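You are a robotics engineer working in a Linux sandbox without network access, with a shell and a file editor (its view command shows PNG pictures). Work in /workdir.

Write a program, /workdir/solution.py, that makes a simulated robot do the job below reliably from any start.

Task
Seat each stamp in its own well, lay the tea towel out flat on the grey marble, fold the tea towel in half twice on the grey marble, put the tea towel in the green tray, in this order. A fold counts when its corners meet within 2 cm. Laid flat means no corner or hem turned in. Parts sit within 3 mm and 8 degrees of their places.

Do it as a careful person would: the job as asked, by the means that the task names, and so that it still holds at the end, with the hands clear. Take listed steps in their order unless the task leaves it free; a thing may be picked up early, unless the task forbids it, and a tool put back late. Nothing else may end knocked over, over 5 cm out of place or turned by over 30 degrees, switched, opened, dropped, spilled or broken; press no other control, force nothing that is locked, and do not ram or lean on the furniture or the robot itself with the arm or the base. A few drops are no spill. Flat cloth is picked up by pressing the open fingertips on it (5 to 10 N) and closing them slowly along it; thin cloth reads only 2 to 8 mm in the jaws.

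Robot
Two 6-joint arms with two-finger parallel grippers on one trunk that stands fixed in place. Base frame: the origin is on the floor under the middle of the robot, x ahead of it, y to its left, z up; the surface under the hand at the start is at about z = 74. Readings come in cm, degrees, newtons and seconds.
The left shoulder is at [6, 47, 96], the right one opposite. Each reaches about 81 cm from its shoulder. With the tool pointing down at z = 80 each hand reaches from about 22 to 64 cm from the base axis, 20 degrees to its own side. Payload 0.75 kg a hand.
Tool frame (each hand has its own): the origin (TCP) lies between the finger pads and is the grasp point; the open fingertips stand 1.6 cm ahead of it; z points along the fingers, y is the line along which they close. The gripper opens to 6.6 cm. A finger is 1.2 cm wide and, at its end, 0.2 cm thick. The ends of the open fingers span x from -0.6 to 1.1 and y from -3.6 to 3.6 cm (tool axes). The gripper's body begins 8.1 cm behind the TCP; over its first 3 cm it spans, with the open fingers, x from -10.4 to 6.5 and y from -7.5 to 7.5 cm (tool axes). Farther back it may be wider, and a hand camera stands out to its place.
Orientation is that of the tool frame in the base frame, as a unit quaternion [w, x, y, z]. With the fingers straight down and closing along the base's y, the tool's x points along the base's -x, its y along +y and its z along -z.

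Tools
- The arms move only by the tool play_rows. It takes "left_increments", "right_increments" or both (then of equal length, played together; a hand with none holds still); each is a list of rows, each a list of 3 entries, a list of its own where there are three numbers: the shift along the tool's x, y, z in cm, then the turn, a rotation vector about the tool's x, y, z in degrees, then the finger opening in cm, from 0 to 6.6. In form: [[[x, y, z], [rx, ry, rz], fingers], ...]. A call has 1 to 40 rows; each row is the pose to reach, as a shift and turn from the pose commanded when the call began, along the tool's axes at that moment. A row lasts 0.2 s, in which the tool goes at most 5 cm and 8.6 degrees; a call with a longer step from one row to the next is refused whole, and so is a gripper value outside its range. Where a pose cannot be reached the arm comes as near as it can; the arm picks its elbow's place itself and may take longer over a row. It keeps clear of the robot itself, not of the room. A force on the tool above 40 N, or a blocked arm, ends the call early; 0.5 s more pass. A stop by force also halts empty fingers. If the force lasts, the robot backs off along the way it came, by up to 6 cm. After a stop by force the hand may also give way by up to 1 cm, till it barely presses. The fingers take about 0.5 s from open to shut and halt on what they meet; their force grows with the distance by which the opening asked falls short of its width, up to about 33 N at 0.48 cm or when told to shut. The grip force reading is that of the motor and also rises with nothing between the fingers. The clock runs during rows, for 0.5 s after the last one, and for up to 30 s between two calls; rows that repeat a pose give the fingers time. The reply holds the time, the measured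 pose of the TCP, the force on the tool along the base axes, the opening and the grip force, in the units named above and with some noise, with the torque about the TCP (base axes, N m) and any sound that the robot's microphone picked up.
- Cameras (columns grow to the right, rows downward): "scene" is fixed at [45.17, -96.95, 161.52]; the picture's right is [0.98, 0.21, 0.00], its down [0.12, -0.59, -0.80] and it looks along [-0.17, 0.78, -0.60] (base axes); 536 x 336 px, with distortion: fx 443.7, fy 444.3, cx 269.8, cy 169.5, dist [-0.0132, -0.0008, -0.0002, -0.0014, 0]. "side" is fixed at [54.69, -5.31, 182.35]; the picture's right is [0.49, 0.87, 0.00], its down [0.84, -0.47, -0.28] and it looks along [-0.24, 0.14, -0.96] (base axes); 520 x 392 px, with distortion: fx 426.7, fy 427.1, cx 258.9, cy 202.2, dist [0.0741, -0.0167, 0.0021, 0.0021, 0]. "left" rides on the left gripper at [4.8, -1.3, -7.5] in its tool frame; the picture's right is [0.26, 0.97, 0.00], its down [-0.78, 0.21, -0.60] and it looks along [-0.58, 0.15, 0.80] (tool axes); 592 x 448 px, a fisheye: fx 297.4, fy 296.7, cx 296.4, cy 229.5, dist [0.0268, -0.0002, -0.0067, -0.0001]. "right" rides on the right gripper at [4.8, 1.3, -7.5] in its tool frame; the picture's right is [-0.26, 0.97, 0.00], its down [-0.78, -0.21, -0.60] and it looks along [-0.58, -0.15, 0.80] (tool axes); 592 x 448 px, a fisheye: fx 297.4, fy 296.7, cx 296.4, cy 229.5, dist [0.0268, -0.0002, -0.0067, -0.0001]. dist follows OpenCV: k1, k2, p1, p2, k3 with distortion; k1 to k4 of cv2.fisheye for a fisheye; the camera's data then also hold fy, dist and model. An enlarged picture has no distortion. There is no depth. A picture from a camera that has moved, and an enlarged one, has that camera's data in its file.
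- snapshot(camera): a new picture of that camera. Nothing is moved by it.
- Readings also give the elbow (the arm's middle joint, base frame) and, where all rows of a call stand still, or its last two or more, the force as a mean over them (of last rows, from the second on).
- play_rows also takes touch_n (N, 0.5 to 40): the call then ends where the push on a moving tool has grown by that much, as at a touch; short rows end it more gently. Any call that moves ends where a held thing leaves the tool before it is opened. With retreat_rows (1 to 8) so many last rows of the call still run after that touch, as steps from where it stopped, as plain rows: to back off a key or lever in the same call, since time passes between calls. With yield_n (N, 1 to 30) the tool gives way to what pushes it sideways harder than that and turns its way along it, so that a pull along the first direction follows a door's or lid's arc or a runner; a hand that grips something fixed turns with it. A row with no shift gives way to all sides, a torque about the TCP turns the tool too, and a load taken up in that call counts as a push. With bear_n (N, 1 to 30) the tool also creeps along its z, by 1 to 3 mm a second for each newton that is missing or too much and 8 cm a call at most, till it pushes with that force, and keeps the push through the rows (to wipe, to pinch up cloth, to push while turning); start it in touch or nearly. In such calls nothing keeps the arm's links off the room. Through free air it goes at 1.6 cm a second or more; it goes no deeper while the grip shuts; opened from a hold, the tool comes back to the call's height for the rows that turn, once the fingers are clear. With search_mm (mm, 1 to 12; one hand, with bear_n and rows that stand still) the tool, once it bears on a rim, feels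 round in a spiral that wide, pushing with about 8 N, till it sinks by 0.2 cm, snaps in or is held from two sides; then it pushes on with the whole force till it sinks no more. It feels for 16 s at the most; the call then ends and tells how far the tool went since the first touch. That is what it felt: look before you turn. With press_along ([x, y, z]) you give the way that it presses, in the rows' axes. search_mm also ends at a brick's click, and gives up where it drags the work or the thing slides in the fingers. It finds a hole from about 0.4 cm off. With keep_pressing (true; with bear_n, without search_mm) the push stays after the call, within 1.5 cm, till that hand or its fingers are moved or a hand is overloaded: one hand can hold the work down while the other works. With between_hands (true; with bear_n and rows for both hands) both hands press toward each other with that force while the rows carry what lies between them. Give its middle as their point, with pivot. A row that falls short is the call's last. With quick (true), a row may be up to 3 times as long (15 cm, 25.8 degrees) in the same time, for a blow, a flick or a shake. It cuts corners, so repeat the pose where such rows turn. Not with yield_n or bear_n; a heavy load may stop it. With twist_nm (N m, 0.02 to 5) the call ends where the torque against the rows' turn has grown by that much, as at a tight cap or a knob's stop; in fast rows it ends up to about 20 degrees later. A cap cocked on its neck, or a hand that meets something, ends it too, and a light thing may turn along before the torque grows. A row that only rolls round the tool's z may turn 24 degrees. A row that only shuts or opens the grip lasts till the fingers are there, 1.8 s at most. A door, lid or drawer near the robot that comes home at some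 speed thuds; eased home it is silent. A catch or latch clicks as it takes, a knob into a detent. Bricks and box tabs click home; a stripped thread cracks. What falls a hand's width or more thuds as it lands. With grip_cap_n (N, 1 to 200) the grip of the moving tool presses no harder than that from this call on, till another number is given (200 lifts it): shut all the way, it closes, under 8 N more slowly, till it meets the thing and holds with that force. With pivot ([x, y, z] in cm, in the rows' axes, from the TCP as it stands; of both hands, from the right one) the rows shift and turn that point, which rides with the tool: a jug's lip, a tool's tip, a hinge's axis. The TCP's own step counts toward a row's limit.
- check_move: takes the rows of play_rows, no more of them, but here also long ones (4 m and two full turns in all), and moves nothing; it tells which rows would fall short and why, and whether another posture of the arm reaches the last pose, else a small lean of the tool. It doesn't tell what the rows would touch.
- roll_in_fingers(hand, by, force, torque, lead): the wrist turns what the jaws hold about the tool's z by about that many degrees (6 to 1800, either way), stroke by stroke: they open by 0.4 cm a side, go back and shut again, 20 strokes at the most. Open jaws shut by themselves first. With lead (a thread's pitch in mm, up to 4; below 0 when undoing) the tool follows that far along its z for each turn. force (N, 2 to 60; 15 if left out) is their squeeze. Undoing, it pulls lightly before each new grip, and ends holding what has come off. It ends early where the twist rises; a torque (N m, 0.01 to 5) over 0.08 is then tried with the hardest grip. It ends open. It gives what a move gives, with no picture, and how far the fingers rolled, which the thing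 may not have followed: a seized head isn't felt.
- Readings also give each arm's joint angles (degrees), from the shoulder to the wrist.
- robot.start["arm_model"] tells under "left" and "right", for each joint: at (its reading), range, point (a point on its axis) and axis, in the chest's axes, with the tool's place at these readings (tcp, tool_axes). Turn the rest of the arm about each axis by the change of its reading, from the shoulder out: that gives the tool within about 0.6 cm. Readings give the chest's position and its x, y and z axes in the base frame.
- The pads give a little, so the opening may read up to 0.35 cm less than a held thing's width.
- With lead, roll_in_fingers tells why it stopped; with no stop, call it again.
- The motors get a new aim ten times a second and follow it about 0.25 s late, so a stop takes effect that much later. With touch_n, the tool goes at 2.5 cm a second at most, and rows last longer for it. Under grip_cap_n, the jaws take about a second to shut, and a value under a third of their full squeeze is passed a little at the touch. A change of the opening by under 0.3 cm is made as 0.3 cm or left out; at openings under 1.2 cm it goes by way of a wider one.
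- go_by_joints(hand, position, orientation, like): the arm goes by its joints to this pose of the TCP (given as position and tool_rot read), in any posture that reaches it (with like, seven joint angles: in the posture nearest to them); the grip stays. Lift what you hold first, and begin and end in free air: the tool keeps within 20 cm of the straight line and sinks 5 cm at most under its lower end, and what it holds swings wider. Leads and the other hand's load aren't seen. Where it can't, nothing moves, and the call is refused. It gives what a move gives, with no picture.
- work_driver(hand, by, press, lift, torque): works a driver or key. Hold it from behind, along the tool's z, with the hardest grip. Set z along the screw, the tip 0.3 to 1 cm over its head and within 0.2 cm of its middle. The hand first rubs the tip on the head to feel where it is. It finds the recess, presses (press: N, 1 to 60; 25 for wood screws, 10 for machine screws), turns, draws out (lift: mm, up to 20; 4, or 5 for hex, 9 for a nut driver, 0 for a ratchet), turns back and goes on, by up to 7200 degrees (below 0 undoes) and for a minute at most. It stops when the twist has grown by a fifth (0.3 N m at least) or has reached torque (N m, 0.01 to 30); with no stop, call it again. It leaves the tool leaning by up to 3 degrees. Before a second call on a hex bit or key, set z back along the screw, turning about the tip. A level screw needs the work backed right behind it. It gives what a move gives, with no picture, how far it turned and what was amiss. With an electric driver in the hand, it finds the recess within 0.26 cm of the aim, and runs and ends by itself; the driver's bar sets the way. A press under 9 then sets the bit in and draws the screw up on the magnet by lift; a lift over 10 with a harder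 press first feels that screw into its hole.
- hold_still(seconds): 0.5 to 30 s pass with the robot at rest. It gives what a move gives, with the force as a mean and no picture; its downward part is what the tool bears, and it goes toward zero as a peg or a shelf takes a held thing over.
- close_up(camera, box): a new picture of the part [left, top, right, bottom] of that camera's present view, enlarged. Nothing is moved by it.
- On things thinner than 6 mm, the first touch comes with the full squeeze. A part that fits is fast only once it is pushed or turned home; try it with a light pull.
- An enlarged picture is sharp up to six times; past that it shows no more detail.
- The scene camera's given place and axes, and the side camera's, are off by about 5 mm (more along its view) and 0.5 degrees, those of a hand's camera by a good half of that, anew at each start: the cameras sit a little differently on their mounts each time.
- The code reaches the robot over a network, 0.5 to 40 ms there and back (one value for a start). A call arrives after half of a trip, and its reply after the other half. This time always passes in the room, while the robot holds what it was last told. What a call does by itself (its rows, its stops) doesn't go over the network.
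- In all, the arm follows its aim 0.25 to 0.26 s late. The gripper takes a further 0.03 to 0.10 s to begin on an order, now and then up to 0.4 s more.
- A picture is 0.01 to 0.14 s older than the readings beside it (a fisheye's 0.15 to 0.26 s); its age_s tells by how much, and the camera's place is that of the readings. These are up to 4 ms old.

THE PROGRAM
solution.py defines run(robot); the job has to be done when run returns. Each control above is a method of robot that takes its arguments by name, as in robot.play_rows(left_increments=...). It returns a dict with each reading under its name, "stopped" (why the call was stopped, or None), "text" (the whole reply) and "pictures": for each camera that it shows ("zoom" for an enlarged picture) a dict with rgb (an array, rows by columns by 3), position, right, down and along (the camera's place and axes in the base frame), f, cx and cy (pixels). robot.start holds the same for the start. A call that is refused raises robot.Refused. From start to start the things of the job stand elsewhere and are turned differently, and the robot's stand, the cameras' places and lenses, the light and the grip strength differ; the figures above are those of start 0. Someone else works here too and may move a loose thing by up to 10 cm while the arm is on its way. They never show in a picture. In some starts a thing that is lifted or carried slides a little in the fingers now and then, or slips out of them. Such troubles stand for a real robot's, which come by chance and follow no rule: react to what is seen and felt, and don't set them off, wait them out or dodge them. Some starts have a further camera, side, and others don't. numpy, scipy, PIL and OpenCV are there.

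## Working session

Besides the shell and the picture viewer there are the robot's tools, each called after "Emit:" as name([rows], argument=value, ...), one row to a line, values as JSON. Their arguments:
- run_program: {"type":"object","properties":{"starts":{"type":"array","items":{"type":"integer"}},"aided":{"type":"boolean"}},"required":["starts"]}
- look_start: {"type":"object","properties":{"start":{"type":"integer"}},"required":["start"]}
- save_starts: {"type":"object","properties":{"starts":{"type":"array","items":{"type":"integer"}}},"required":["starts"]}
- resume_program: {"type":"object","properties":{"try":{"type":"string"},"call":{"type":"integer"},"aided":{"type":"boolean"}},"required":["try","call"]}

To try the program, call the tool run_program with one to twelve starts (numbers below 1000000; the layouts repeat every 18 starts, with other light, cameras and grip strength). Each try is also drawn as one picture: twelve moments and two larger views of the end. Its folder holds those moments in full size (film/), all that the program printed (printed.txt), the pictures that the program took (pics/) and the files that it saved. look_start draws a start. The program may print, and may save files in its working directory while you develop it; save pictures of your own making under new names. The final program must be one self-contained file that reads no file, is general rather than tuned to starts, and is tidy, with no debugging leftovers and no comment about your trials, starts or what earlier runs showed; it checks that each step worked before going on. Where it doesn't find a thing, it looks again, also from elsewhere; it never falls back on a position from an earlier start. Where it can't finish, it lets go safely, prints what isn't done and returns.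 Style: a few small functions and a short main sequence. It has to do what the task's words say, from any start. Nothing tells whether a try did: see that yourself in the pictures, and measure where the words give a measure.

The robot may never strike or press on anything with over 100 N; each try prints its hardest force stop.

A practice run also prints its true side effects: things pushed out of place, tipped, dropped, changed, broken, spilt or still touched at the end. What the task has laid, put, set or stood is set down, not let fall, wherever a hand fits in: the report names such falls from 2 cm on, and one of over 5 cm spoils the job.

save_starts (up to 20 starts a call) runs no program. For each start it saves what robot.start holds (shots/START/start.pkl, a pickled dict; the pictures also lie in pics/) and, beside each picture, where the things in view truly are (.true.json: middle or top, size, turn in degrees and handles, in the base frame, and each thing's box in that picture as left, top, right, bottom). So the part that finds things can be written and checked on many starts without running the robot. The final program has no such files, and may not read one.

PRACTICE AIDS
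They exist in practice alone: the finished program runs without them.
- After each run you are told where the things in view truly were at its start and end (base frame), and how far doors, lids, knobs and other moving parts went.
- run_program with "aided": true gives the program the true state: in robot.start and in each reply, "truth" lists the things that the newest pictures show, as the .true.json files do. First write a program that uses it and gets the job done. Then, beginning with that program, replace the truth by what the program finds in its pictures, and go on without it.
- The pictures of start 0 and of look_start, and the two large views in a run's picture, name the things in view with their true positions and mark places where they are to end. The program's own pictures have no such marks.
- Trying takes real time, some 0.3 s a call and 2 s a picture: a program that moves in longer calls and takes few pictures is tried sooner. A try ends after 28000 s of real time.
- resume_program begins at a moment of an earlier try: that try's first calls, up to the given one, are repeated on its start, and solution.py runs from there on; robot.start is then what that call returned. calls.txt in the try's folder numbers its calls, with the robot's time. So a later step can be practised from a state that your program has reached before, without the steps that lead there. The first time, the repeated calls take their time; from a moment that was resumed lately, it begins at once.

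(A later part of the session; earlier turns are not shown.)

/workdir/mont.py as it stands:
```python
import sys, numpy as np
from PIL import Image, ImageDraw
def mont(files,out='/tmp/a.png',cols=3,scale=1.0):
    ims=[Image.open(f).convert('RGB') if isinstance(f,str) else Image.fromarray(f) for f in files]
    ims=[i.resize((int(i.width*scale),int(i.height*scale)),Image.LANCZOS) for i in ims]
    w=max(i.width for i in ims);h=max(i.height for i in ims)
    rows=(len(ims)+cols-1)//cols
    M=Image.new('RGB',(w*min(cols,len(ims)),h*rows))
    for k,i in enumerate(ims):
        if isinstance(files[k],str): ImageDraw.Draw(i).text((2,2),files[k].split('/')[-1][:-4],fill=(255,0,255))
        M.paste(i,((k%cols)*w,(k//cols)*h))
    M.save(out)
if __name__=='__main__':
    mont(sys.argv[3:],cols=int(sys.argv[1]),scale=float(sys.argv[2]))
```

View /tmp/a.png

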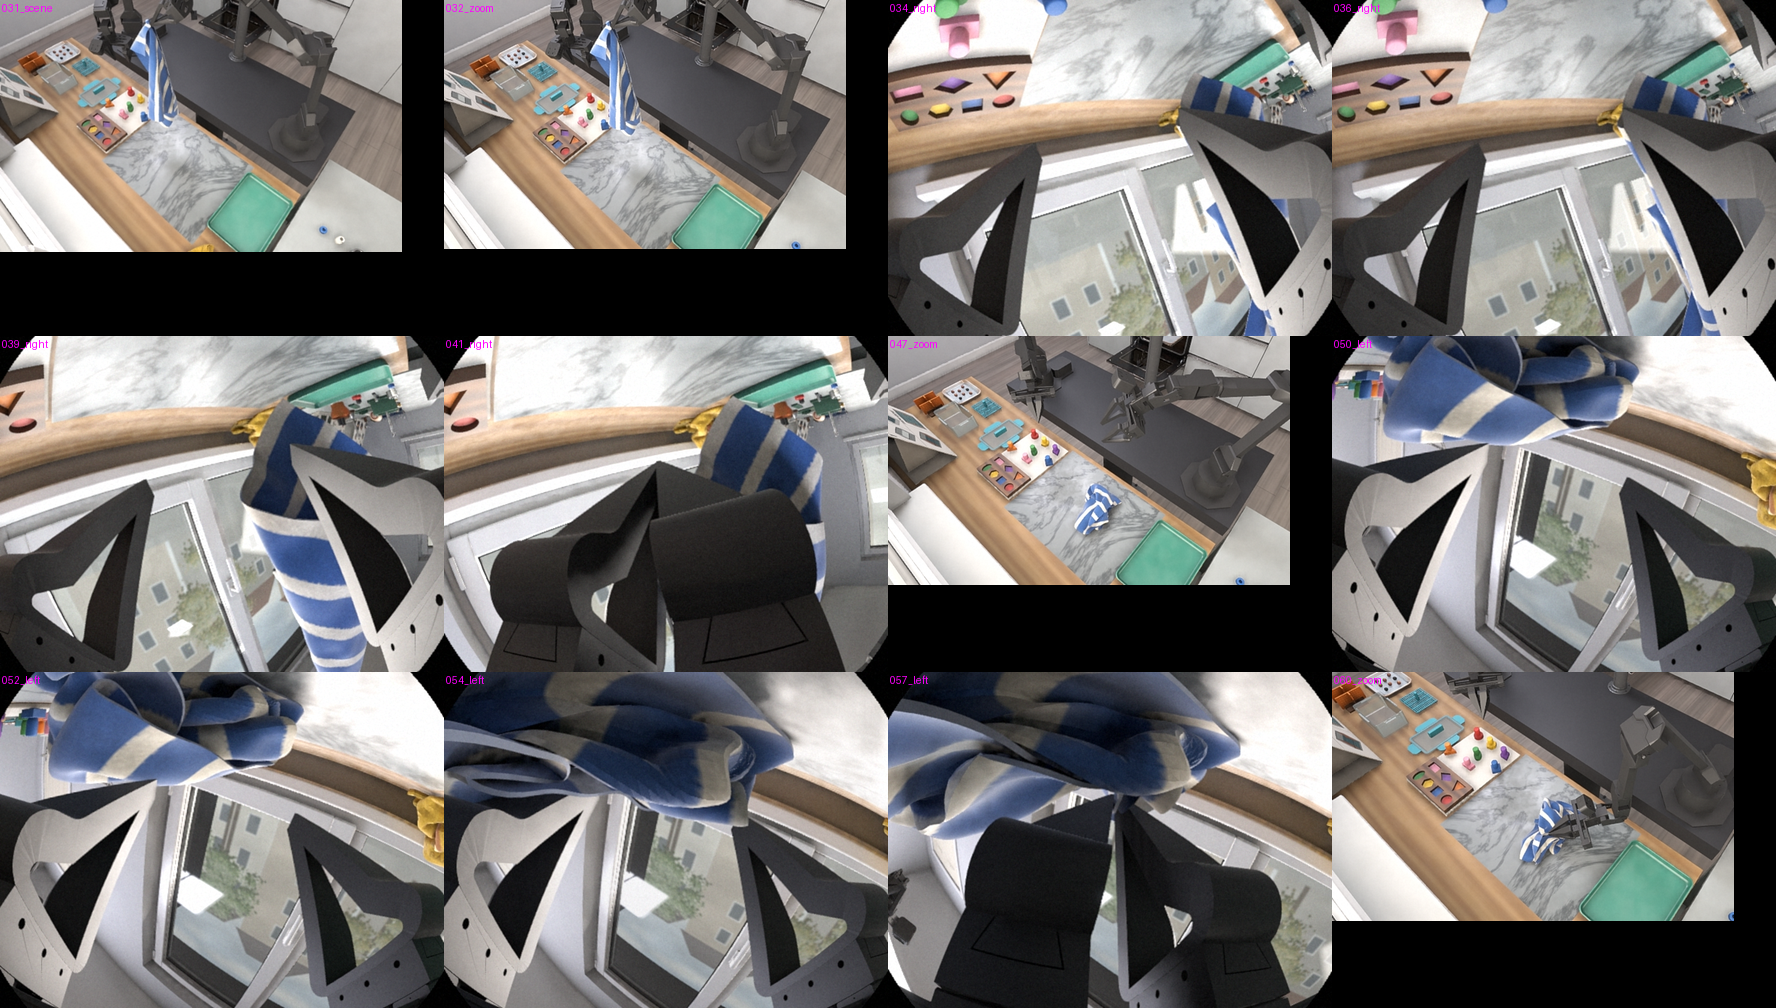

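```bash
cd /workdir; cat > dev/lib.py <<'E'
import numpy as np, time, pickle, cv2
from scipy.spatial.transform import Rotation as Rot
SHOULDER={'left':np.array([6.,47,96]),'right':np.array([6.,-47,96])}
SIGN={'left':-1,'right':1}; OTHER={'left':'right','right':'left'}
UPPER,FORE,HAND,CRANK=30.58,30.0,19.97,11.25
LIMITS=np.array([[-175,175],[-104,70],[2,178],[-175,175],[-105,126],[-175,175.]])
TABLE=74.0
def A(*a): return np.array(a,float)
def unit(v):
    v=np.asarray(v,float); return v/max(np.linalg.norm(v),1e-9)
def rz(a): return Rot.from_euler('z',a,degrees=True)
def ry(a): return Rot.from_euler('y',a,degrees=True)
def wrap(a,period=360): return (a+period/2)%period-period/2
def tool(yaw,lean=0,toward=None):
    toward=yaw if toward is None else toward
    return rz(toward)*ry(-lean)*rz(yaw-toward)*ry(180)
def heading(h,p):
    d=np.asarray(p)[:2]-SHOULDER[h][:2]; return np.degrees(np.arctan2(d[1],d[0]))
def fk(h,q):
    s=SIGN[h]; B=rz(s*q[0]); F=B*ry(q[1]+q[2]); R=F*rz(s*q[3])*ry(q[4])*rz(s*q[5])
    return SHOULDER[h]+(B*ry(q[1]+CRANK)).apply([0,0,UPPER])+F.apply([0,0,FORE])+R.apply([0,0,HAND]),R
def ik(h,p,R,near=None):
    s=SIGN[h]; w=np.asarray(p,float)-R.apply([0,0,HAND])-SHOULDER[h]; d=np.linalg.norm(w)
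    if d>UPPER+FORE-0.05: return None
    hd=np.degrees(np.arctan2(w[1],w[0])); tip=np.degrees(np.arctan2(np.hypot(w[0],w[1]),w[2]))
    a=np.degrees(np.arccos(np.clip((UPPER**2+d*d-FORE**2)/(2*UPPER*d),-1,1))); c=np.degrees(np.arccos(np.clip((FORE**2+d*d-UPPER**2)/(2*FORE*d),-1,1)))
    q2=tip-a-CRANK; M=((rz(hd)*ry(tip+c)).inv()*R).as_matrix()
    roll=np.degrees(np.arctan2(M[1,2],M[0,2])); bend=np.degrees(np.arccos(np.clip(M[2,2],-1,1)))
    best=None
    for r,b in((roll,bend),(wrap(roll+180),-bend)):
        N=(rz(r)*ry(b)).inv().as_matrix()@M
        q=A(s*hd,q2,tip+c-q2,s*r,b,s*np.degrees(np.arctan2(N[1,0],N[0,0])))
        cost=abs(q[3]) if near is None else np.abs(q-near)[3:].sum()
        if best is None or cost<best[0]: best=cost,q
    return best[1]
def room(q):
    return -1e3 if q is None else min((q-LIMITS[:,0]).min(),(LIMITS[:,1]-q).min(),q[2]-CRANK-12)
def lean_for(h,p,yaw=None,least=0,margin=4):
    hd=heading(h,p); yaw=hd if yaw is None else yaw
    for l in range(least,120,2):
        R=tool(yaw,l,hd)
        if room(ik(h,p,R))>=margin: return R
    print('unreachable',h,p); return tool(yaw,least,hd)
class Bot:
    def __init__(s,robot):
        s.robot=robot; s.r=dict(robot.start)
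        if 'left_position' not in s.r: s.r.update(robot.hold_still(seconds=0.5))
        s.grip={h:(min(6.6,s.r[h+'_finger_gap']) if s.r[h+'_grasp_force']<5 else 0.0) for h in SIGN}
        s.cmd={h:s.pose(h) for h in SIGN}; s.t0=time.time(); s.log=[]
    def pose(s,h):
        q=s.r[h+'_tool_rot']
        return np.array(s.r[h+'_position'],float), Rot.from_quat([q[1],q[2],q[3],q[0]])
    def joints(s,h): return np.delete(np.array(s.r[h+'_joint angles'],float),2)
    def take(s,r):
        s.r.update(r)
        extra=[l for l in r['text'].split('\n') if not l.startswith(('time','left_','right_','chest','left joints','right joints','stops so'))]
        if extra: print('   note:',extra)
        return r
    def still(s,t): return s.take(s.robot.hold_still(seconds=t))
    def play(s,seq,**k):
        N=len(next(iter(seq.values())))
        for a in range(0,N,40):
            rows={}
            for h in seq:
                p0,R0=s.cmd[h]
                rows[h+'_increments']=[[R0.inv().apply(p-p0).tolist(),np.degrees((R0.inv()*R).as_rotvec()).tolist(),float(np.clip(g,0,6.6))] for p,R,g in seq[h][a:a+40]]
            r=s.take(s.robot.play_rows(**rows,**k)); cut=bool(r['stopped']) or 'out of reach' in r['text']
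            for h in seq:
                p,R,s.grip[h]=seq[h][a:a+40][-1]
                s.cmd[h]=s.pose(h) if cut else (p,R)
                if 'bear_n' in k and not cut:
                    z=R.apply([0,0,1.]); s.cmd[h]=(p+z*(z@(s.pose(h)[0]-p)),R)
                s.log.append((h,s.cmd[h][0],s.cmd[h][1].as_quat(),s.pose(h)[0],s.pose(h)[1].as_quat(),s.joints(h),cut,list(k)))
            if cut: return False
        return True
    def path(s,ways,step=3.0,turn=7.0,joint=False,**k):
        cur={h:(*s.cmd[h],s.grip[h]) for h in ways}; seq={h:[] for h in ways}
        for i in range(len(next(iter(ways.values())))):
            nxt={}; at={}; n=1
            for h in ways:
                p,R,g=ways[h][i]; p0,R0,g0=cur[h]
                p,R,g=nxt[h]=(p0 if p is None else np.asarray(p,float),R0 if R is None else R,g0 if g is None else g)
                if joint:
                    q0=ik(h,p0,R0,s.joints(h) if i==0 else None); q1=ik(h,p,R)
                    at[h]=lambda f,h=h,q0=q0,q1=q1: fk(h,q0+f*(q1-q0))
                else:
                    at[h]=lambda f,p0=p0,p=p,R0=R0,w=(R0.inv()*R).as_rotvec(): (p0+f*(p-p0),R0*Rot.from_rotvec(f*w))
                S=[at[h](f) for f in np.linspace(0,1,9)]
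                n=max(n,int(np.ceil(8*max(max(np.linalg.norm(v[0]-u[0])/step,np.degrees((u[1].inv()*v[1]).magnitude())/turn) for u,v in zip(S,S[1:])))))
            for h in ways:
                seq[h]+=[(*at[h](j/n),cur[h][2]+j/n*(nxt[h][2]-cur[h][2])) for j in range(1,n+1)]
            cur=nxt
        return s.play(seq,**k)
    def go(s,h,p=None,R=None,g=None,**k): return s.path({h:[(p,R,g)]},**k)
    def rows(s,h,gs,**k): return s.play({h:[(*s.cmd[h],g) for g in gs]},**k)
    def show(s,tag,*hs):
        print(f"[{s.r['time']:.1f}s/{time.time()-s.t0:.0f}s] {tag}",*[f"{h} {s.r[h+'_position']} F{s.r[h+'_force']} gap {s.r[h+'_finger_gap']} gf {s.r[h+'_grasp_force']} q{s.joints(h).round().astype(int)}" for h in hs])
    def snap(s,c):
        r=s.robot.snapshot(camera=c); s.truth=r.get('truth'); return r['pictures'][c]
    def zoom(s,c,box):
        r=s.robot.close_up(camera=c,box=[float(b) for b in box]); s.truth=r.get('truth'); return r['pictures']['zoom']
    def thing(s,name):
        for src in (getattr(s,'truth',None),s.r.get('truth')):
            for t in src or []:
                if t['name']==name: return t
    def corners(s):
        s.truth=None
        t=s.thing('tea towel'); return None if t is None else np.array(t['own_corners'])
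    def towel(s):
        t=s.thing('tea towel'); print('   towel',t['own_corners'],t['lies_open'],'top',t['top_z']); return np.array(t['own_corners'])
def project(c,P):
    P=np.asarray(P,float); d=P-c['position']; x,y,z=d@c['right'],d@c['down'],d@c['along']
    k=c.get('dist'); m=c.get('model')
    if m=='fisheye':
        r=np.hypot(x,y)+1e-12; t=np.arctan2(r,z); td=t*(1+k[0]*t**2+k[1]*t**4+k[2]*t**6+k[3]*t**8); u,v=x*td/r,y*td/r
    else:
        z=np.maximum(z,1e-3); u,v=x/z,y/z
        if k is not None:
            r2=u*u+v*v; g=1+k[0]*r2+k[1]*r2**2+k[4]*r2**3
            u,v=u*g+2*k[2]*u*v+k[3]*(r2+2*u*u),v*g+k[2]*(r2+2*v*v)+2*k[3]*u*v
    return np.stack([c['f']*u+c['cx'],c.get('fy',c['f'])*v+c['cy']],-1)
def look(b,cam,x0,x1,y0,y1,z0=74,z1=None):
    c=b.robot.start['pictures'][cam] if cam in b.robot.start.get('pictures',{}) else None
    if c is None:
        b.cams=getattr(b,'cams',{})
        if cam not in b.cams: b.cams[cam]=b.snap(cam)
        c=b.cams[cam]
    uv=project(c,[[x,y,z] for x in(x0,x1) for y in(y0,y1) for z in(z0,z1 or z0)])
    H,W=c['rgb'].shape[:2]
    lo=np.clip(uv.min(0),0,[W,H]);hi=np.clip(uv.max(0),0,[W,H])
    return b.zoom(cam,[*lo,*hi])
def W(h,p,g=None,least=0,yaw=None):
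    p=A(*p); return (p,lean_for(h,p,yaw,least),g)
E
cd dev; python3 - <<'E'
from lib import *
for i in (0,2,8):
    s=pickle.load(open(f'/workdir/shots/{i}/start.pkl','rb'))
    for h in SIGN:
        m=s['arm_model'][h]; q=np.delete(m['at'],2); p,R=fk(h,q)
        print(p.round(2),m['tcp'],s[h+'_position'],np.abs(R.as_matrix().T-m['tool_axes']).max().round(4),(ik(h,p,R)-q).round(3))
print(fk('right',A(58.7,9.7,129.9,-38.0,35.1,89.2)),fk('right',A(58.7,9.7,129.9,-38.0,35.1,89.2))[1].as_quat())
E
cd ..; cat > solution.py <<'E'
import sys; sys.path.insert(0,'/workdir/dev')
from lib import *
def take(b,h):
    b.still(1.5); look(b,'scene',25,55,-12,40,74,130); C=b.towel()
    c=C[np.argmin(C[:,2])]+A(0,0,2.5); R=tool(heading(h,c),76); z=R.apply([0,0,1])
    assert c[2]>83
    b.go(h,c-12*z,R,6.6,joint=True); b.show('pre',h); b.snap(h); b.go(h,c-5*z,R); b.snap(h); b.go(h,c+1.0*z,R); b.snap(h); b.show('at',h)
    b.go(h,g=0); b.show('shut',h); b.snap(h); b.towel()
    assert b.r[h+'_finger_gap']>0.05
def run(robot):
    b=Bot(robot); b.grip={'left':0,'right':6.6}
    b.go('left',*W('left',(36,8,133)),step=2,joint=True)
    take(b,'right')
    b.path({'left':[W('left',(38,22,115),least=50),W('left',(38,22,95),least=30)],'right':[W('right',(36,-12,105),least=60),W('right',(36,-2,128),least=60)]},step=2,joint=True)
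    b.show('swap','left','right'); b.truth=None; b.towel()
    b.go('left',g=6.6); b.path({'left':[W('left',(30,30,95),least=20)],'right':[W('right',(36,2,137),least=60)]},joint=True)
    take(b,'left')
    b.path({'left':[W('left',(38,22,105),least=60),W('left',(45,35,108),least=40)],'right':[W('right',(36,-8,118),least=60),W('right',(45,-11,108),least=40)]},step=2,joint=True)
    b.still(1.5);b.show('swap','left','right'); look(b,'scene',25,55,-12,40,74,110); b.towel()
E
```

```text
[ 32.19  14.75 102.35] [32.2, 14.76, 6.36] [32.2, 14.77, 102.36] 0.0009 [-0. -0.  0. -0.  0.  0.]
[ 27.25  -9.95 106.76] [27.25, -9.95, 10.77] [27.24, -9.94, 106.77] 0.0009 [-0. -0.  0.  0. -0.  0.]
[ 41.14  38.47 108.85] [41.14, 38.47, 12.85] [41.14, 38.48, 108.86] 0.0009 [ 0.  0.  0.  0. -0. -0.]
[34.92 -5.53 96.19] [34.92, -5.54, 0.19] [34.91, -5.54, 96.18] 0.0008 [-0.  0. -0. -0.  0.  0.]
[34.62  7.39 96.19] [34.62, 7.39, 0.2] [34.62, 7.39, 96.17] 0.0008 [ 0.  0. -0. -0.  0.  0.]
[ 48.23 -33.97  98.47] [48.23, -33.97, 2.48] [48.23, -33.98, 98.5] 0.0008 [-0.  0. -0.  0.  0. -0.]
(array([ 29.74376353, -21.55624494,  83.40535108]), Rotation.from_matrix(array([[-0.91706511,  0.00548233,  0.39869979],
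                            [-0.0051841 ,  0.99965703, -0.02566995],
                            [-0.39870378, -0.02560791, -0.91672217]]))) [ 7.61587962e-05  9.78959181e-01 -1.30949944e-02  2.03635550e-01]
```

Emit:
resume_program(try="006_start3", call=19, aided=true)

```text
start 3: the program crashed; ended at 29 s after 0 calls; force stops 0; side effects: tea towel is still touched; picture: runs/009_start3/film.png
truly, at the start (base frame, cm): round biscuit stamp middle [28.0, -28.7, 77.2], turned -90.0 degrees; square biscuit stamp middle [34.3, -12.0, 77.2], turned 57.0 degrees; six-sided biscuit stamp middle [28.0, -21.5, 77.2], turned -75.0 degrees; oval biscuit stamp middle [34.5, -21.5, 77.2], turned -40.0 degrees; three-sided biscuit stamp middle [40.1, -30.8, 77.2], turned -94.0 degrees; diamond biscuit stamp middle [28.0, -14.3, 77.2], turned -120.0 degrees; oblong biscuit stamp middle [39.5, -20.4, 77.2], turned -88.0 degrees; tea towel middle [39.1, 15.1, 76.0], its own corners [[41.6, 1.1, 74.1], [45.0, 14.7, 74.1], [32.0, 25.9, 74.1], [31.2, 15.6, 74.1]], 21% lying open; grey marble top [41.0, 15.0, 74.0], turned -90.0 degrees; towel tray top [39.0, 49.5, 74.4], turned -90.0 degrees; drying board middle [40.5, -21.5, 74.5], turned -90.0 degrees; stamp holder middle [50.8, -21.5, 75.8], turned -90.0 degrees; skinning box front clip middle [37.0, -35.1, 74.6], turned to 0.0 degrees (shut 0.0, open 90.0); skinning box lid middle [37.0, -42.5, 75.7], turned -180.0 degrees; skinning box left clip middle [47.3, -42.5, 74.6], turned to 0.0 degrees (shut 0.0, open 90.0); skinning box right clip middle [26.7, -42.5, 74.6], turned to 0.0 degrees (shut 0.0, open 90.0)
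truly, at the end (base frame, cm): round biscuit stamp middle [28.0, -28.7, 77.2], turned -90.0 degrees; square biscuit stamp middle [34.3, -12.0, 77.2], turned 57.0 degrees; six-sided biscuit stamp middle [28.0, -21.5, 77.2], turned -75.0 degrees; oval biscuit stamp middle [34.5, -21.5, 77.2], turned -40.0 degrees; three-sided biscuit stamp middle [40.1, -30.8, 77.2], turned -94.0 degrees; diamond biscuit stamp middle [28.0, -14.3, 77.2], turned -120.0 degrees; oblong biscuit stamp middle [39.5, -20.4, 77.2], turned -88.0 degrees; tea towel middle [38.7, 9.3, 106.2], its own corners [[38.6, 9.1, 82.5], [39.7, 9.8, 97.8], [42.1, 11.2, 120.3], [37.9, 14.0, 96.2]], 9% lying open; grey marble top [41.0, 15.0, 74.0], turned -90.0 degrees; towel tray top [39.0, 49.5, 74.4], turned -90.0 degrees; drying board middle [40.5, -21.5, 74.5], turned -90.0 degrees; skinning box front clip middle [37.0, -35.1, 74.6], turned to 0.0 degrees (shut 0.0, open 90.0); skinning box right clip middle [26.7, -42.5, 74.6], turned to 0.0 degrees (shut 0.0, open 90.0); skinning box lid middle [37.0, -42.5, 75.7], turned -180.0 degrees; stamp holder middle [50.8, -21.5, 75.8], turned -90.0 degrees; skinning box left clip middle [47.3, -42.5, 74.6], turned to 0.0 degrees (shut 0.0, open 90.0)
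truly, parts that move: skinning box front clip turns from 0 (shut) to 90 (open) degrees: 0 at the start, 0 to 0 on the way, 0 at the end; skinning box left clip turns from 0 (shut) to 90 (open) degrees: 0 at the start, 0 to 0 on the way, 0 at the end; skinning box right clip turns from 0 (shut) to 90 (open) degrees: 0 at the start, 0 to 0 on the way, 0 at the end
Traceback (most recent call last):
  File "solution.py", line 12, in run
    b.go('left',*W('left',(36,8,133)),step=2,joint=True)
    ~~~~^^^^^^^^^^^^^^^^^^^^^^^^^^^^^^^^^^^^^^^^^^^^^^^^
  File "/workdir/dev/lib.py", line 94, in go
    def go(s,h,p=None,R=None,g=None,**k): return s.path({h:[(p,R,g)]},**k)
                                                 ~~~~~~^^^^^^^^^^^^^^^^^^^
  File "/workdir/dev/lib.py", line 88, in path
    S=[at[h](f) for f in np.linspace(0,1,9)]
       ~~~~~^^^
  File "/workdir/dev/lib.py", line 85, in <lambda>
    at[h]=lambda f,h=h,q0=q0,q1=q1: fk(h,q0+f*(q1-q0))
                                               ~~^~~
TypeError: unsupported operand type(s) for -: 'float' and 'NoneType'
```

```bash
cd /workdir/runs/009*/pics; python3 /workdir/mont.py 4 0.7 $(ls *.png | tail -11)
```

```text
(no output)
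```

View /tmp/a.png

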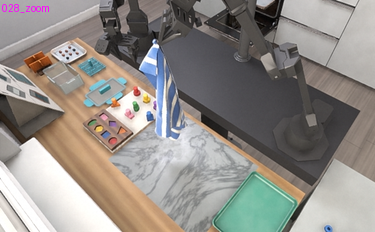

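```bash
cd /workdir; sed -i '/if d>UPPER+FORE-0.05: return None/d' dev/lib.py
```

```text
(no output)
```

Emit:
resume_program(try="006_start3", call=19, aided=true)

```text
start 3: the program crashed; ended at 58 s after 25 calls; force stops 0; side effects: tea towel is still touched; picture: runs/010_start3/film.png
truly, at the start (base frame, cm): round biscuit stamp middle [28.0, -28.7, 77.2], turned -90.0 degrees; square biscuit stamp middle [34.3, -12.0, 77.2], turned 57.0 degrees; six-sided biscuit stamp middle [28.0, -21.5, 77.2], turned -75.0 degrees; oval biscuit stamp middle [34.5, -21.5, 77.2], turned -40.0 degrees; three-sided biscuit stamp middle [40.1, -30.8, 77.2], turned -94.0 degrees; diamond biscuit stamp middle [28.0, -14.3, 77.2], turned -120.0 degrees; oblong biscuit stamp middle [39.5, -20.4, 77.2], turned -88.0 degrees; tea towel middle [39.1, 15.1, 76.0], its own corners [[41.6, 1.1, 74.1], [45.0, 14.7, 74.1], [32.0, 25.9, 74.1], [31.2, 15.6, 74.1]], 21% lying open; grey marble top [41.0, 15.0, 74.0], turned -90.0 degrees; towel tray top [39.0, 49.5, 74.4], turned -90.0 degrees; drying board middle [40.5, -21.5, 74.5], turned -90.0 degrees; stamp holder middle [50.8, -21.5, 75.8], turned -90.0 degrees; skinning box front clip middle [37.0, -35.1, 74.6], turned to 0.0 degrees (shut 0.0, open 90.0); skinning box lid middle [37.0, -42.5, 75.7], turned -180.0 degrees; skinning box left clip middle [47.3, -42.5, 74.6], turned to 0.0 degrees (shut 0.0, open 90.0); skinning box right clip middle [26.7, -42.5, 74.6], turned to 0.0 degrees (shut 0.0, open 90.0)
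truly, at the end (base frame, cm): round biscuit stamp middle [28.0, -28.7, 77.2], turned -90.0 degrees; square biscuit stamp middle [34.3, -12.0, 77.2], turned 57.0 degrees; six-sided biscuit stamp middle [28.0, -21.5, 77.2], turned -75.0 degrees; oval biscuit stamp middle [34.5, -21.5, 77.2], turned -40.0 degrees; three-sided biscuit stamp middle [40.1, -30.8, 77.2], turned -94.0 degrees; diamond biscuit stamp middle [28.0, -14.3, 77.2], turned -120.0 degrees; oblong biscuit stamp middle [39.5, -20.4, 77.2], turned -88.0 degrees; tea towel middle [35.3, 2.4, 114.4], its own corners [[39.0, 3.6, 135.3], [37.6, 1.0, 96.8], [39.8, 4.1, 89.5], [36.8, -1.0, 116.6]], 8% lying open; grey marble top [41.0, 15.0, 74.0], turned -90.0 degrees; towel tray top [39.0, 49.5, 74.4], turned -90.0 degrees; drying board middle [40.5, -21.5, 74.5], turned -90.0 degrees; stamp holder middle [50.8, -21.5, 75.8], turned -90.0 degrees; skinning box front clip middle [37.0, -35.1, 74.6], turned to 0.0 degrees (shut 0.0, open 90.0)
truly, parts that move: skinning box front clip turns from 0 (shut) to 90 (open) degrees: 0 at the start, 0 to 0 on the way, 0 at the end; skinning box left clip turns from 0 (shut) to 90 (open) degrees: 0 at the start, 0 to 0 on the way, 0 at the end; skinning box right clip turns from 0 (shut) to 90 (open) degrees: 0 at the start, 0 to 0 on the way, 0 at the end
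   towel [[38.1, 4.9, 84.8], [39.1, 5.8, 100.1], [41.8, 7.2, 122.9], [37.3, 10.4, 98.3]] 0.09 top 131.2
[36.1s/17s] pre right [32.27, -5.17, 91.34] F[2.1, 2.2, 5.3] gap 6.57 gf 0.1 q[ 58  19 132   0 -48   0]
[38.5s/28s] at right [38.77, 5.29, 87.96] F[-5.3, -8.3, 3.7] gap 6.57 gf 0.3 q[ 58  38 102   0 -37   0]
[40.0s/33s] shut right [38.77, 5.42, 87.86] F[-3.0, -6.8, 4.1] gap 0.15 gf 25.6 q[ 58  38 102   0 -37   0]
   towel [[41.0, 7.5, 85.4], [38.9, 6.7, 100.3], [41.8, 7.3, 123.1], [37.3, 11.2, 98.6]] 0.09 top 131.4
[46.8s/54s] swap left [38.3, 21.82, 95.41] F[1.1, -1.5, 6.5] gap 0.15 gf 33.3 q[ 38  -4 121   1  32  -1] right [35.71, -2.51, 128.49] F[-6.0, -11.1, -12.5] gap 0.15 gf 25.5 q[57  6 58 -1 56  0]
   towel [[38.6, -0.8, 125.1], [35.8, -4.3, 87.3], [38.2, 21.2, 85.3], [35.8, -5.9, 107.3]] 0.08 top 130.3
   towel [[39.0, 3.6, 135.3], [38.4, 1.9, 96.8], [40.9, 4.9, 89.7], [37.1, -0.7, 116.6]] 0.08 top 139.6
   note: ["left hand out of reach, approached as far as the arm can: row 5 (row 5: the arm can't take that pose from this posture; short by 1.2 cm and 4.0 degrees)"]
[53.5s/75s] pre left [34.9, 20.67, 93.7] F[2.8, -0.1, 6.3] gap 6.61 gf 0.0 q[ 42  -8 139  11   2 -11]
[56.3s/90s] at left [41.16, 4.54, 91.32] F[-6.2, 10.1, 3.4] gap 6.61 gf 0.1 q[ 50  25 119   0 -39   0]
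[57.5s/93s] shut left [41.15, 4.38, 91.12] F[-5.3, 7.7, 1.3] gap 0.0 gf 23.3 q[ 50  25 118   0 -39   0]
   towel [[39.0, 3.6, 135.3], [37.6, 1.1, 96.8], [39.7, 4.1, 89.5], [36.8, -0.9, 116.6]] 0.08 top 139.6
Traceback (most recent call last):
  File "solution.py", line 17, in run
    take(b,'left')
    ~~~~^^^^^^^^^^
  File "solution.py", line 9, in take
    assert b.r[h+'_finger_gap']>0.05
           ^^^^^^^^^^^^^^^^^^^^^^^^^
AssertionError
```

```bash
cd /workdir/runs/010*/pics; python3 /workdir/mont.py 4 0.7 $(ls *.png | tail -11)
```

```text
(no output)
```

View /tmp/a.png

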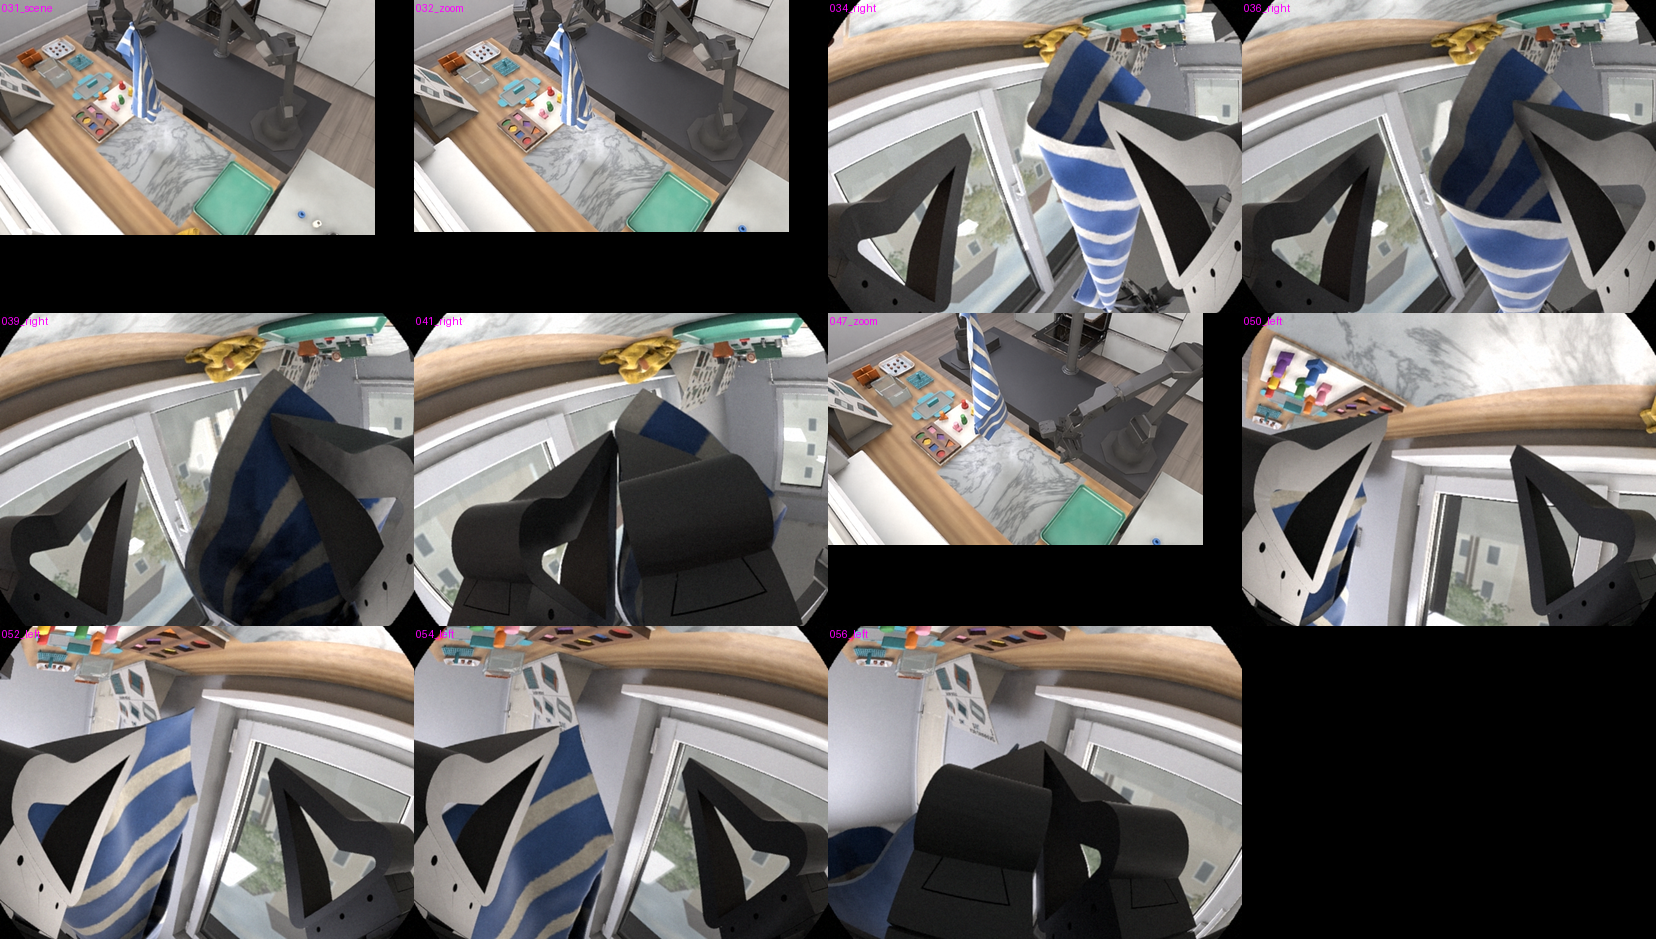

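```bash
cd /workdir; python3 - <<'E'
s=open('dev/lib.py').read()
s=s.replace("    def rows(s,h,gs","""    def jump(s,h,p,R,g=None):
        if g is not None and abs(g-s.grip[h])>0.1: s.go(h,g=g)
        x,y,z,w=R.as_quat(); q=ik(h,p,R)
        r=s.take(s.robot.go_by_joints(hand=h,position=np.asarray(p,float).tolist(),orientation=[w,x,y,z],like=np.insert(q,2,0).tolist()))
        s.cmd[h]=s.pose(h) if r['stopped'] else (np.asarray(p,float),R)
        s.log.append((h,s.cmd[h][0],s.cmd[h][1].as_quat(),s.pose(h)[0],s.pose(h)[1].as_quat(),s.joints(h),False,['jump']))
    def rows(s,h,gs""")
open('dev/lib.py','w').write(s)
E
tail -16 runs/010_start3/calls.txt | tr '\n' ';'
cat > solution.py <<'E'
import sys; sys.path.insert(0,'/workdir/dev')
from lib import *
def take(b,h):
    b.still(1.5); look(b,'scene',25,55,-12,40,74,130); C=b.towel()
    c=C[np.argmin(C[:,2])]; R=tool(heading(h,c),80); z=R.apply([0,0,1])
    assert c[2]>83
    b.jump(h,c-10*z+A(0,0,-3),R,6.6); b.show('pre',h); b.snap(h); c=b.towel()[np.argmin(C[:,2])]
    b.go(h,c+1*z+A(0,0,-2.5),R); b.snap(h); b.go(h,c+1*z+A(0,0,3),R); b.snap(h); b.show('at',h)
    b.go(h,g=0); b.show('shut',h); b.snap(h); b.towel()
    assert b.r[h+'_finger_gap']>0.05
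def run(robot):
    b=Bot(robot); b.grip={'left':6.6,'right':0}
    take(b,'left')
    b.jump('left',*W('left',(42,20,105),least=50)); b.show('l','left')
    b.jump('right',*W('right',(34,-10,112),least=50)); b.show('r','right')
    b.path({'left':[W('left',(42,32,110),least=40)],'right':[W('right',(34,-10,110),least=40)]},step=2)
    b.still(1.5);b.show('swap','left','right'); look(b,'scene',25,55,-12,40,74,110); b.towel()
    b.path({'left':[W('left',(42,35,110),least=40)]},step=1)
    b.still(1.5);b.show('swap','left','right'); look(b,'scene',25,55,-12,40,74,110); b.towel()
E
```

```text
29 38.5 s snapshot;30 40.0 s play_rows;31 40.1 s snapshot;32 46.8 s play_rows;33 48.2 s play_rows;34 49.6 s play_rows;35 51.7 s hold_still;36 51.7 s close_up;37 53.5 s play_rows;38 53.5 s snapshot;39 55.1 s play_rows;40 55.2 s snapshot;41 56.3 s play_rows;42 56.4 s snapshot;43 57.5 s play_rows;44 57.5 s snapshot;
```

Emit:
resume_program(try="010_start3", call=35, aided=true)

```text
start 3: the program crashed; ended at 60 s after 11 calls; force stops 0; side effects: tea towel is still touched; picture: runs/011_start3/film.png
truly, at the start (base frame, cm): round biscuit stamp middle [28.0, -28.7, 77.2], turned -90.0 degrees; square biscuit stamp middle [34.3, -12.0, 77.2], turned 57.0 degrees; six-sided biscuit stamp middle [28.0, -21.5, 77.2], turned -75.0 degrees; oval biscuit stamp middle [34.5, -21.5, 77.2], turned -40.0 degrees; three-sided biscuit stamp middle [40.1, -30.8, 77.2], turned -94.0 degrees; diamond biscuit stamp middle [28.0, -14.3, 77.2], turned -120.0 degrees; oblong biscuit stamp middle [39.5, -20.4, 77.2], turned -88.0 degrees; tea towel middle [39.1, 15.1, 76.0], its own corners [[41.6, 1.1, 74.1], [45.0, 14.7, 74.1], [32.0, 25.9, 74.1], [31.2, 15.6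, 74.1]], 21% lying open; grey marble top [41.0, 15.0, 74.0], turned -90.0 degrees; towel tray top [39.0, 49.5, 74.4], turned -90.0 degrees; drying board middle [40.5, -21.5, 74.5], turned -90.0 degrees; stamp holder middle [50.8, -21.5, 75.8], turned -90.0 degrees; skinning box front clip middle [37.0, -35.1, 74.6], turned to 0.0 degrees (shut 0.0, open 90.0); skinning box lid middle [37.0, -42.5, 75.7], turned -180.0 degrees; skinning box left clip middle [47.3, -42.5, 74.6], turned to 0.0 degrees (shut 0.0, open 90.0); skinning box right clip middle [26.7, -42.5, 74.6], turned to 0.0 degrees (shut 0.0, open 90.0)
truly, at the end (base frame, cm): round biscuit stamp middle [28.0, -28.7, 77.2], turned -90.0 degrees; square biscuit stamp middle [34.3, -12.0, 77.2], turned 57.0 degrees; six-sided biscuit stamp middle [28.0, -21.5, 77.2], turned -75.0 degrees; oval biscuit stamp middle [34.5, -21.5, 77.2], turned -40.0 degrees; three-sided biscuit stamp middle [40.1, -30.8, 77.2], turned -94.0 degrees; diamond biscuit stamp middle [28.0, -14.3, 77.2], turned -120.0 degrees; oblong biscuit stamp middle [39.5, -20.4, 77.2], turned -88.0 degrees; tea towel middle [35.5, 2.8, 114.4], its own corners [[39.0, 3.6, 135.3], [36.7, 0.8, 96.7], [40.0, 4.5, 89.6], [36.3, -1.3, 116.6]], 8% lying open; grey marble top [41.0, 15.0, 74.0], turned -90.0 degrees; towel tray top [39.0, 49.5, 74.4], turned -90.0 degrees; drying board middle [40.5, -21.5, 74.5], turned -90.0 degrees; stamp holder middle [50.8, -21.5, 75.8], turned -90.0 degrees; skinning box front clip middle [37.0, -35.1, 74.6], turned to 0.0 degrees (shut 0.0, open 90.0)
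truly, parts that move: skinning box front clip turns from 0 (shut) to 90 (open) degrees: 0 at the start, 0 to 0 on the way, 0 at the end; skinning box left clip turns from 0 (shut) to 90 (open) degrees: 0 at the start, 0 to 0 on the way, 0 at the end; skinning box right clip turns from 0 (shut) to 90 (open) degrees: 0 at the start, 0 to 0 on the way, 0 at the end
   towel [[39.0, 3.6, 135.3], [37.2, 0.8, 96.7], [39.0, 4.9, 89.5], [37.5, -0.3, 116.7]] 0.08 top 139.6
[56.7s/17s] pre left [33.11, 12.64, 88.12] F[3.7, -2.8, 5.2] gap 6.61 gf 0.1 q[ 52  24 144   0 -67   0]
   towel [[39.0, 3.6, 135.3], [37.7, 1.2, 96.8], [39.8, 5.1, 89.6], [36.4, -1.3, 116.6]] 0.08 top 139.6
[59.1s/31s] at left [40.25, 4.34, 90.42] F[5.8, -8.4, -8.4] gap 6.61 gf 0.1 q[ 51  27 120  -2 -46   1]
[60.3s/35s] shut left [40.23, 4.42, 90.43] F[5.4, -9.5, -2.7] gap 0.0 gf 28.3 q[ 51  27 120  -2 -45   1]
   towel [[39.0, 3.6, 135.3], [36.6, 0.9, 96.7], [40.0, 4.5, 89.6], [36.3, -1.3, 116.6]] 0.08 top 139.6
Traceback (most recent call last):
  File "solution.py", line 13, in run
    take(b,'left')
    ~~~~^^^^^^^^^^
  File "solution.py", line 10, in take
    assert b.r[h+'_finger_gap']>0.05
           ^^^^^^^^^^^^^^^^^^^^^^^^^
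AssertionError
```

```bash
cd /workdir/runs/011*/pics; python3 /workdir/mont.py 4 0.7 $(ls *.png | tail -7)
```

```text
(no output)
```

View /tmp/a.png

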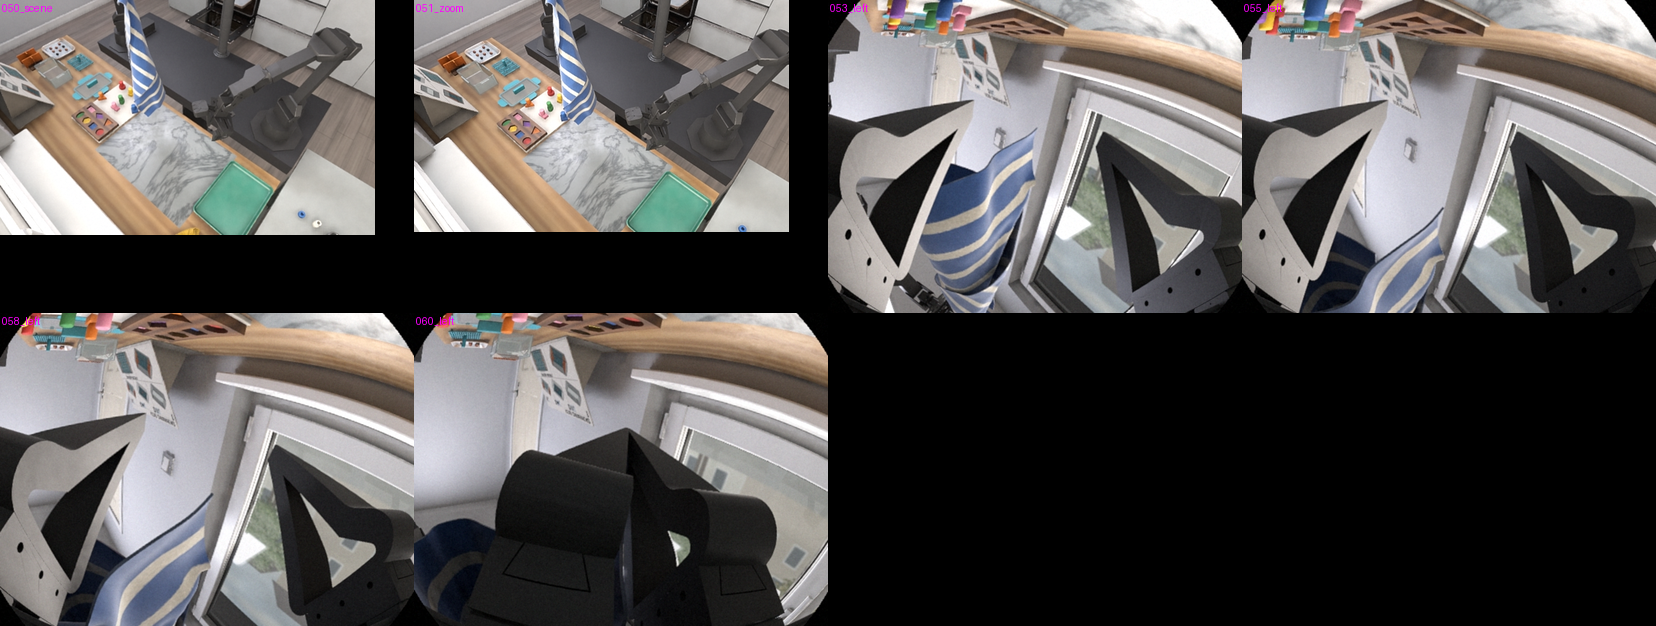

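```bash
cd /workdir; python3 - <<'E'
s=open('dev/lib.py').read()
s=s.replace("    def rows(s,h,gs","""    def settle(s,h,p,R,tol=0.25,tries=3,**k):
        for i in range(tries):
            m,M=s.pose(h)
            if np.linalg.norm(m-p)<tol: break
            if not s.go(h,s.cmd[h][0]+p-m,R*M.inv()*s.cmd[h][1],**k): break
    def rows(s,h,gs""")
open('dev/lib.py','w').write(s)
s=open('solution.py').read()
s=s.replace("b.go(h,c+1*z+A(0,0,3),R);","b.settle(h,c+1*z+A(0,0,4),R);")
open('solution.py','w').write(s)
E
```

```text
(no output)
```

Emit:
resume_program(try="010_start3", call=35, aided=true)

```text
start 3: the program crashed; ended at 62 s after 13 calls; force stops 0; side effects: tea towel is still touched; picture: runs/012_start3/film.png
truly, at the start (base frame, cm): round biscuit stamp middle [28.0, -28.7, 77.2], turned -90.0 degrees; square biscuit stamp middle [34.3, -12.0, 77.2], turned 57.0 degrees; six-sided biscuit stamp middle [28.0, -21.5, 77.2], turned -75.0 degrees; oval biscuit stamp middle [34.5, -21.5, 77.2], turned -40.0 degrees; three-sided biscuit stamp middle [40.1, -30.8, 77.2], turned -94.0 degrees; diamond biscuit stamp middle [28.0, -14.3, 77.2], turned -120.0 degrees; oblong biscuit stamp middle [39.5, -20.4, 77.2], turned -88.0 degrees; tea towel middle [39.1, 15.1, 76.0], its own corners [[41.6, 1.1, 74.1], [45.0, 14.7, 74.1], [32.0, 25.9, 74.1], [31.2, 15.6, 74.1]], 21% lying open; grey marble top [41.0, 15.0, 74.0], turned -90.0 degrees; towel tray top [39.0, 49.5, 74.4], turned -90.0 degrees; drying board middle [40.5, -21.5, 74.5], turned -90.0 degrees; stamp holder middle [50.8, -21.5, 75.8], turned -90.0 degrees; skinning box front clip middle [37.0, -35.1, 74.6], turned to 0.0 degrees (shut 0.0, open 90.0); skinning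 box lid middle [37.0, -42.5, 75.7], turned -180.0 degrees; skinning box left clip middle [47.3, -42.5, 74.6], turned to 0.0 degrees (shut 0.0, open 90.0); skinning box right clip middle [26.7, -42.5, 74.6], turned to 0.0 degrees (shut 0.0, open 90.0)
truly, at the end (base frame, cm): round biscuit stamp middle [28.0, -28.7, 77.2], turned -90.0 degrees; square biscuit stamp middle [34.3, -12.0, 77.2], turned 57.0 degrees; six-sided biscuit stamp middle [28.0, -21.5, 77.2], turned -75.0 degrees; oval biscuit stamp middle [34.5, -21.5, 77.2], turned -40.0 degrees; three-sided biscuit stamp middle [40.1, -30.8, 77.2], turned -94.0 degrees; diamond biscuit stamp middle [28.0, -14.3, 77.2], turned -120.0 degrees; oblong biscuit stamp middle [39.5, -20.4, 77.2], turned -88.0 degrees; tea towel middle [35.5, 3.4, 114.5], its own corners [[39.0, 3.7, 135.3], [37.5, 0.9, 96.7], [39.2, 7.6, 90.5], [37.0, -0.9, 116.6]], 8% lying open; grey marble top [41.0, 15.0, 74.0], turned -90.0 degrees; towel tray top [39.0, 49.5, 74.4], turned -90.0 degrees; drying board middle [40.5, -21.5, 74.5], turned -90.0 degrees; stamp holder middle [50.8, -21.5, 75.8], turned -90.0 degrees; skinning box front clip middle [37.0, -35.1, 74.6], turned to 0.0 degrees (shut 0.0, open 90.0)
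truly, parts that move: skinning box front clip turns from 0 (shut) to 90 (open) degrees: 0 at the start, 0 to 0 on the way, 0 at the end; skinning box left clip turns from 0 (shut) to 90 (open) degrees: 0 at the start, 0 to 0 on the way, 0 at the end; skinning box right clip turns from 0 (shut) to 90 (open) degrees: 0 at the start, 0 to 0 on the way, 0 at the end
   towel [[39.0, 3.6, 135.3], [37.2, 0.9, 96.7], [39.1, 4.9, 89.5], [37.5, -0.3, 116.7]] 0.08 top 139.6
[56.7s/15s] pre left [33.18, 12.59, 88.12] F[3.7, -2.8, 5.2] gap 6.61 gf 0.1 q[ 52  24 143   0 -67   0]
   towel [[39.0, 3.6, 135.3], [37.7, 1.2, 96.8], [39.8, 5.1, 89.6], [36.4, -1.4, 116.6]] 0.08 top 139.6
[60.8s/33s] at left [40.71, 4.25, 93.89] F[8.4, -8.3, -6.8] gap 6.61 gf 0.1 q[ 51  24 120  -1 -44   1]
[62.0s/36s] shut left [40.72, 4.3, 93.88] F[6.3, -5.8, -2.5] gap 0.0 gf 25.0 q[ 51  23 120  -1 -44   1]
   towel [[39.0, 3.7, 135.3], [37.5, 0.9, 96.7], [39.2, 7.6, 90.5], [37.0, -1.0, 116.6]] 0.08 top 139.6
Traceback (most recent call last):
  File "solution.py", line 13, in run
    take(b,'left')
    ~~~~^^^^^^^^^^
  File "solution.py", line 10, in take
    assert b.r[h+'_finger_gap']>0.05
           ^^^^^^^^^^^^^^^^^^^^^^^^^
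AssertionError
```

```bash
cd /workdir/runs/012*/pics; python3 /workdir/mont.py 4 0.7 $(ls *.png | tail -4); tail -4 ../calls.txt
```

```text
45 60.8 s play_rows
46 60.8 s snapshot
47 62.0 s play_rows
48 62.0 s snapshot
```

View /tmp/a.png

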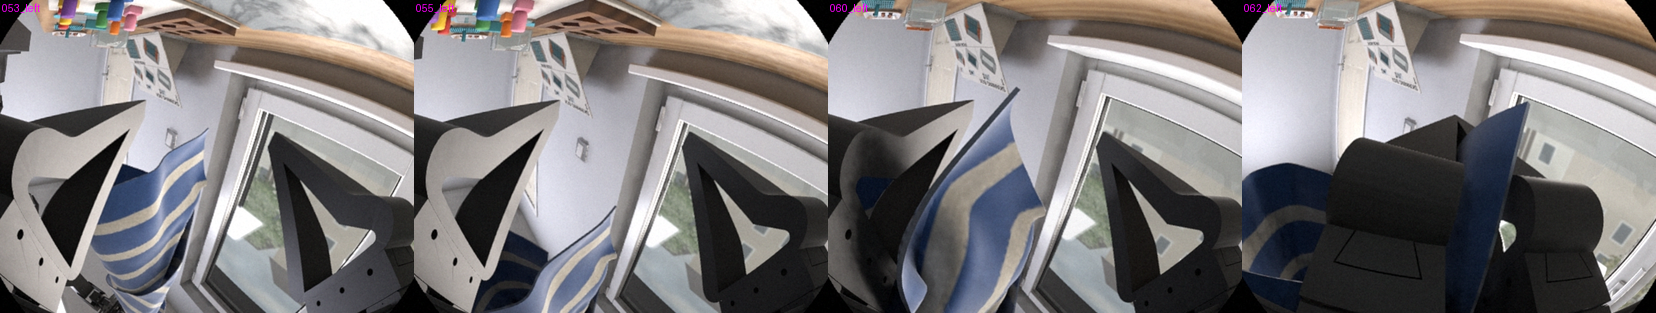

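```bash
cd /workdir; sed -i 's/c+1\*z/c-1.5*z/g' solution.py
```

```text
(no output)
```

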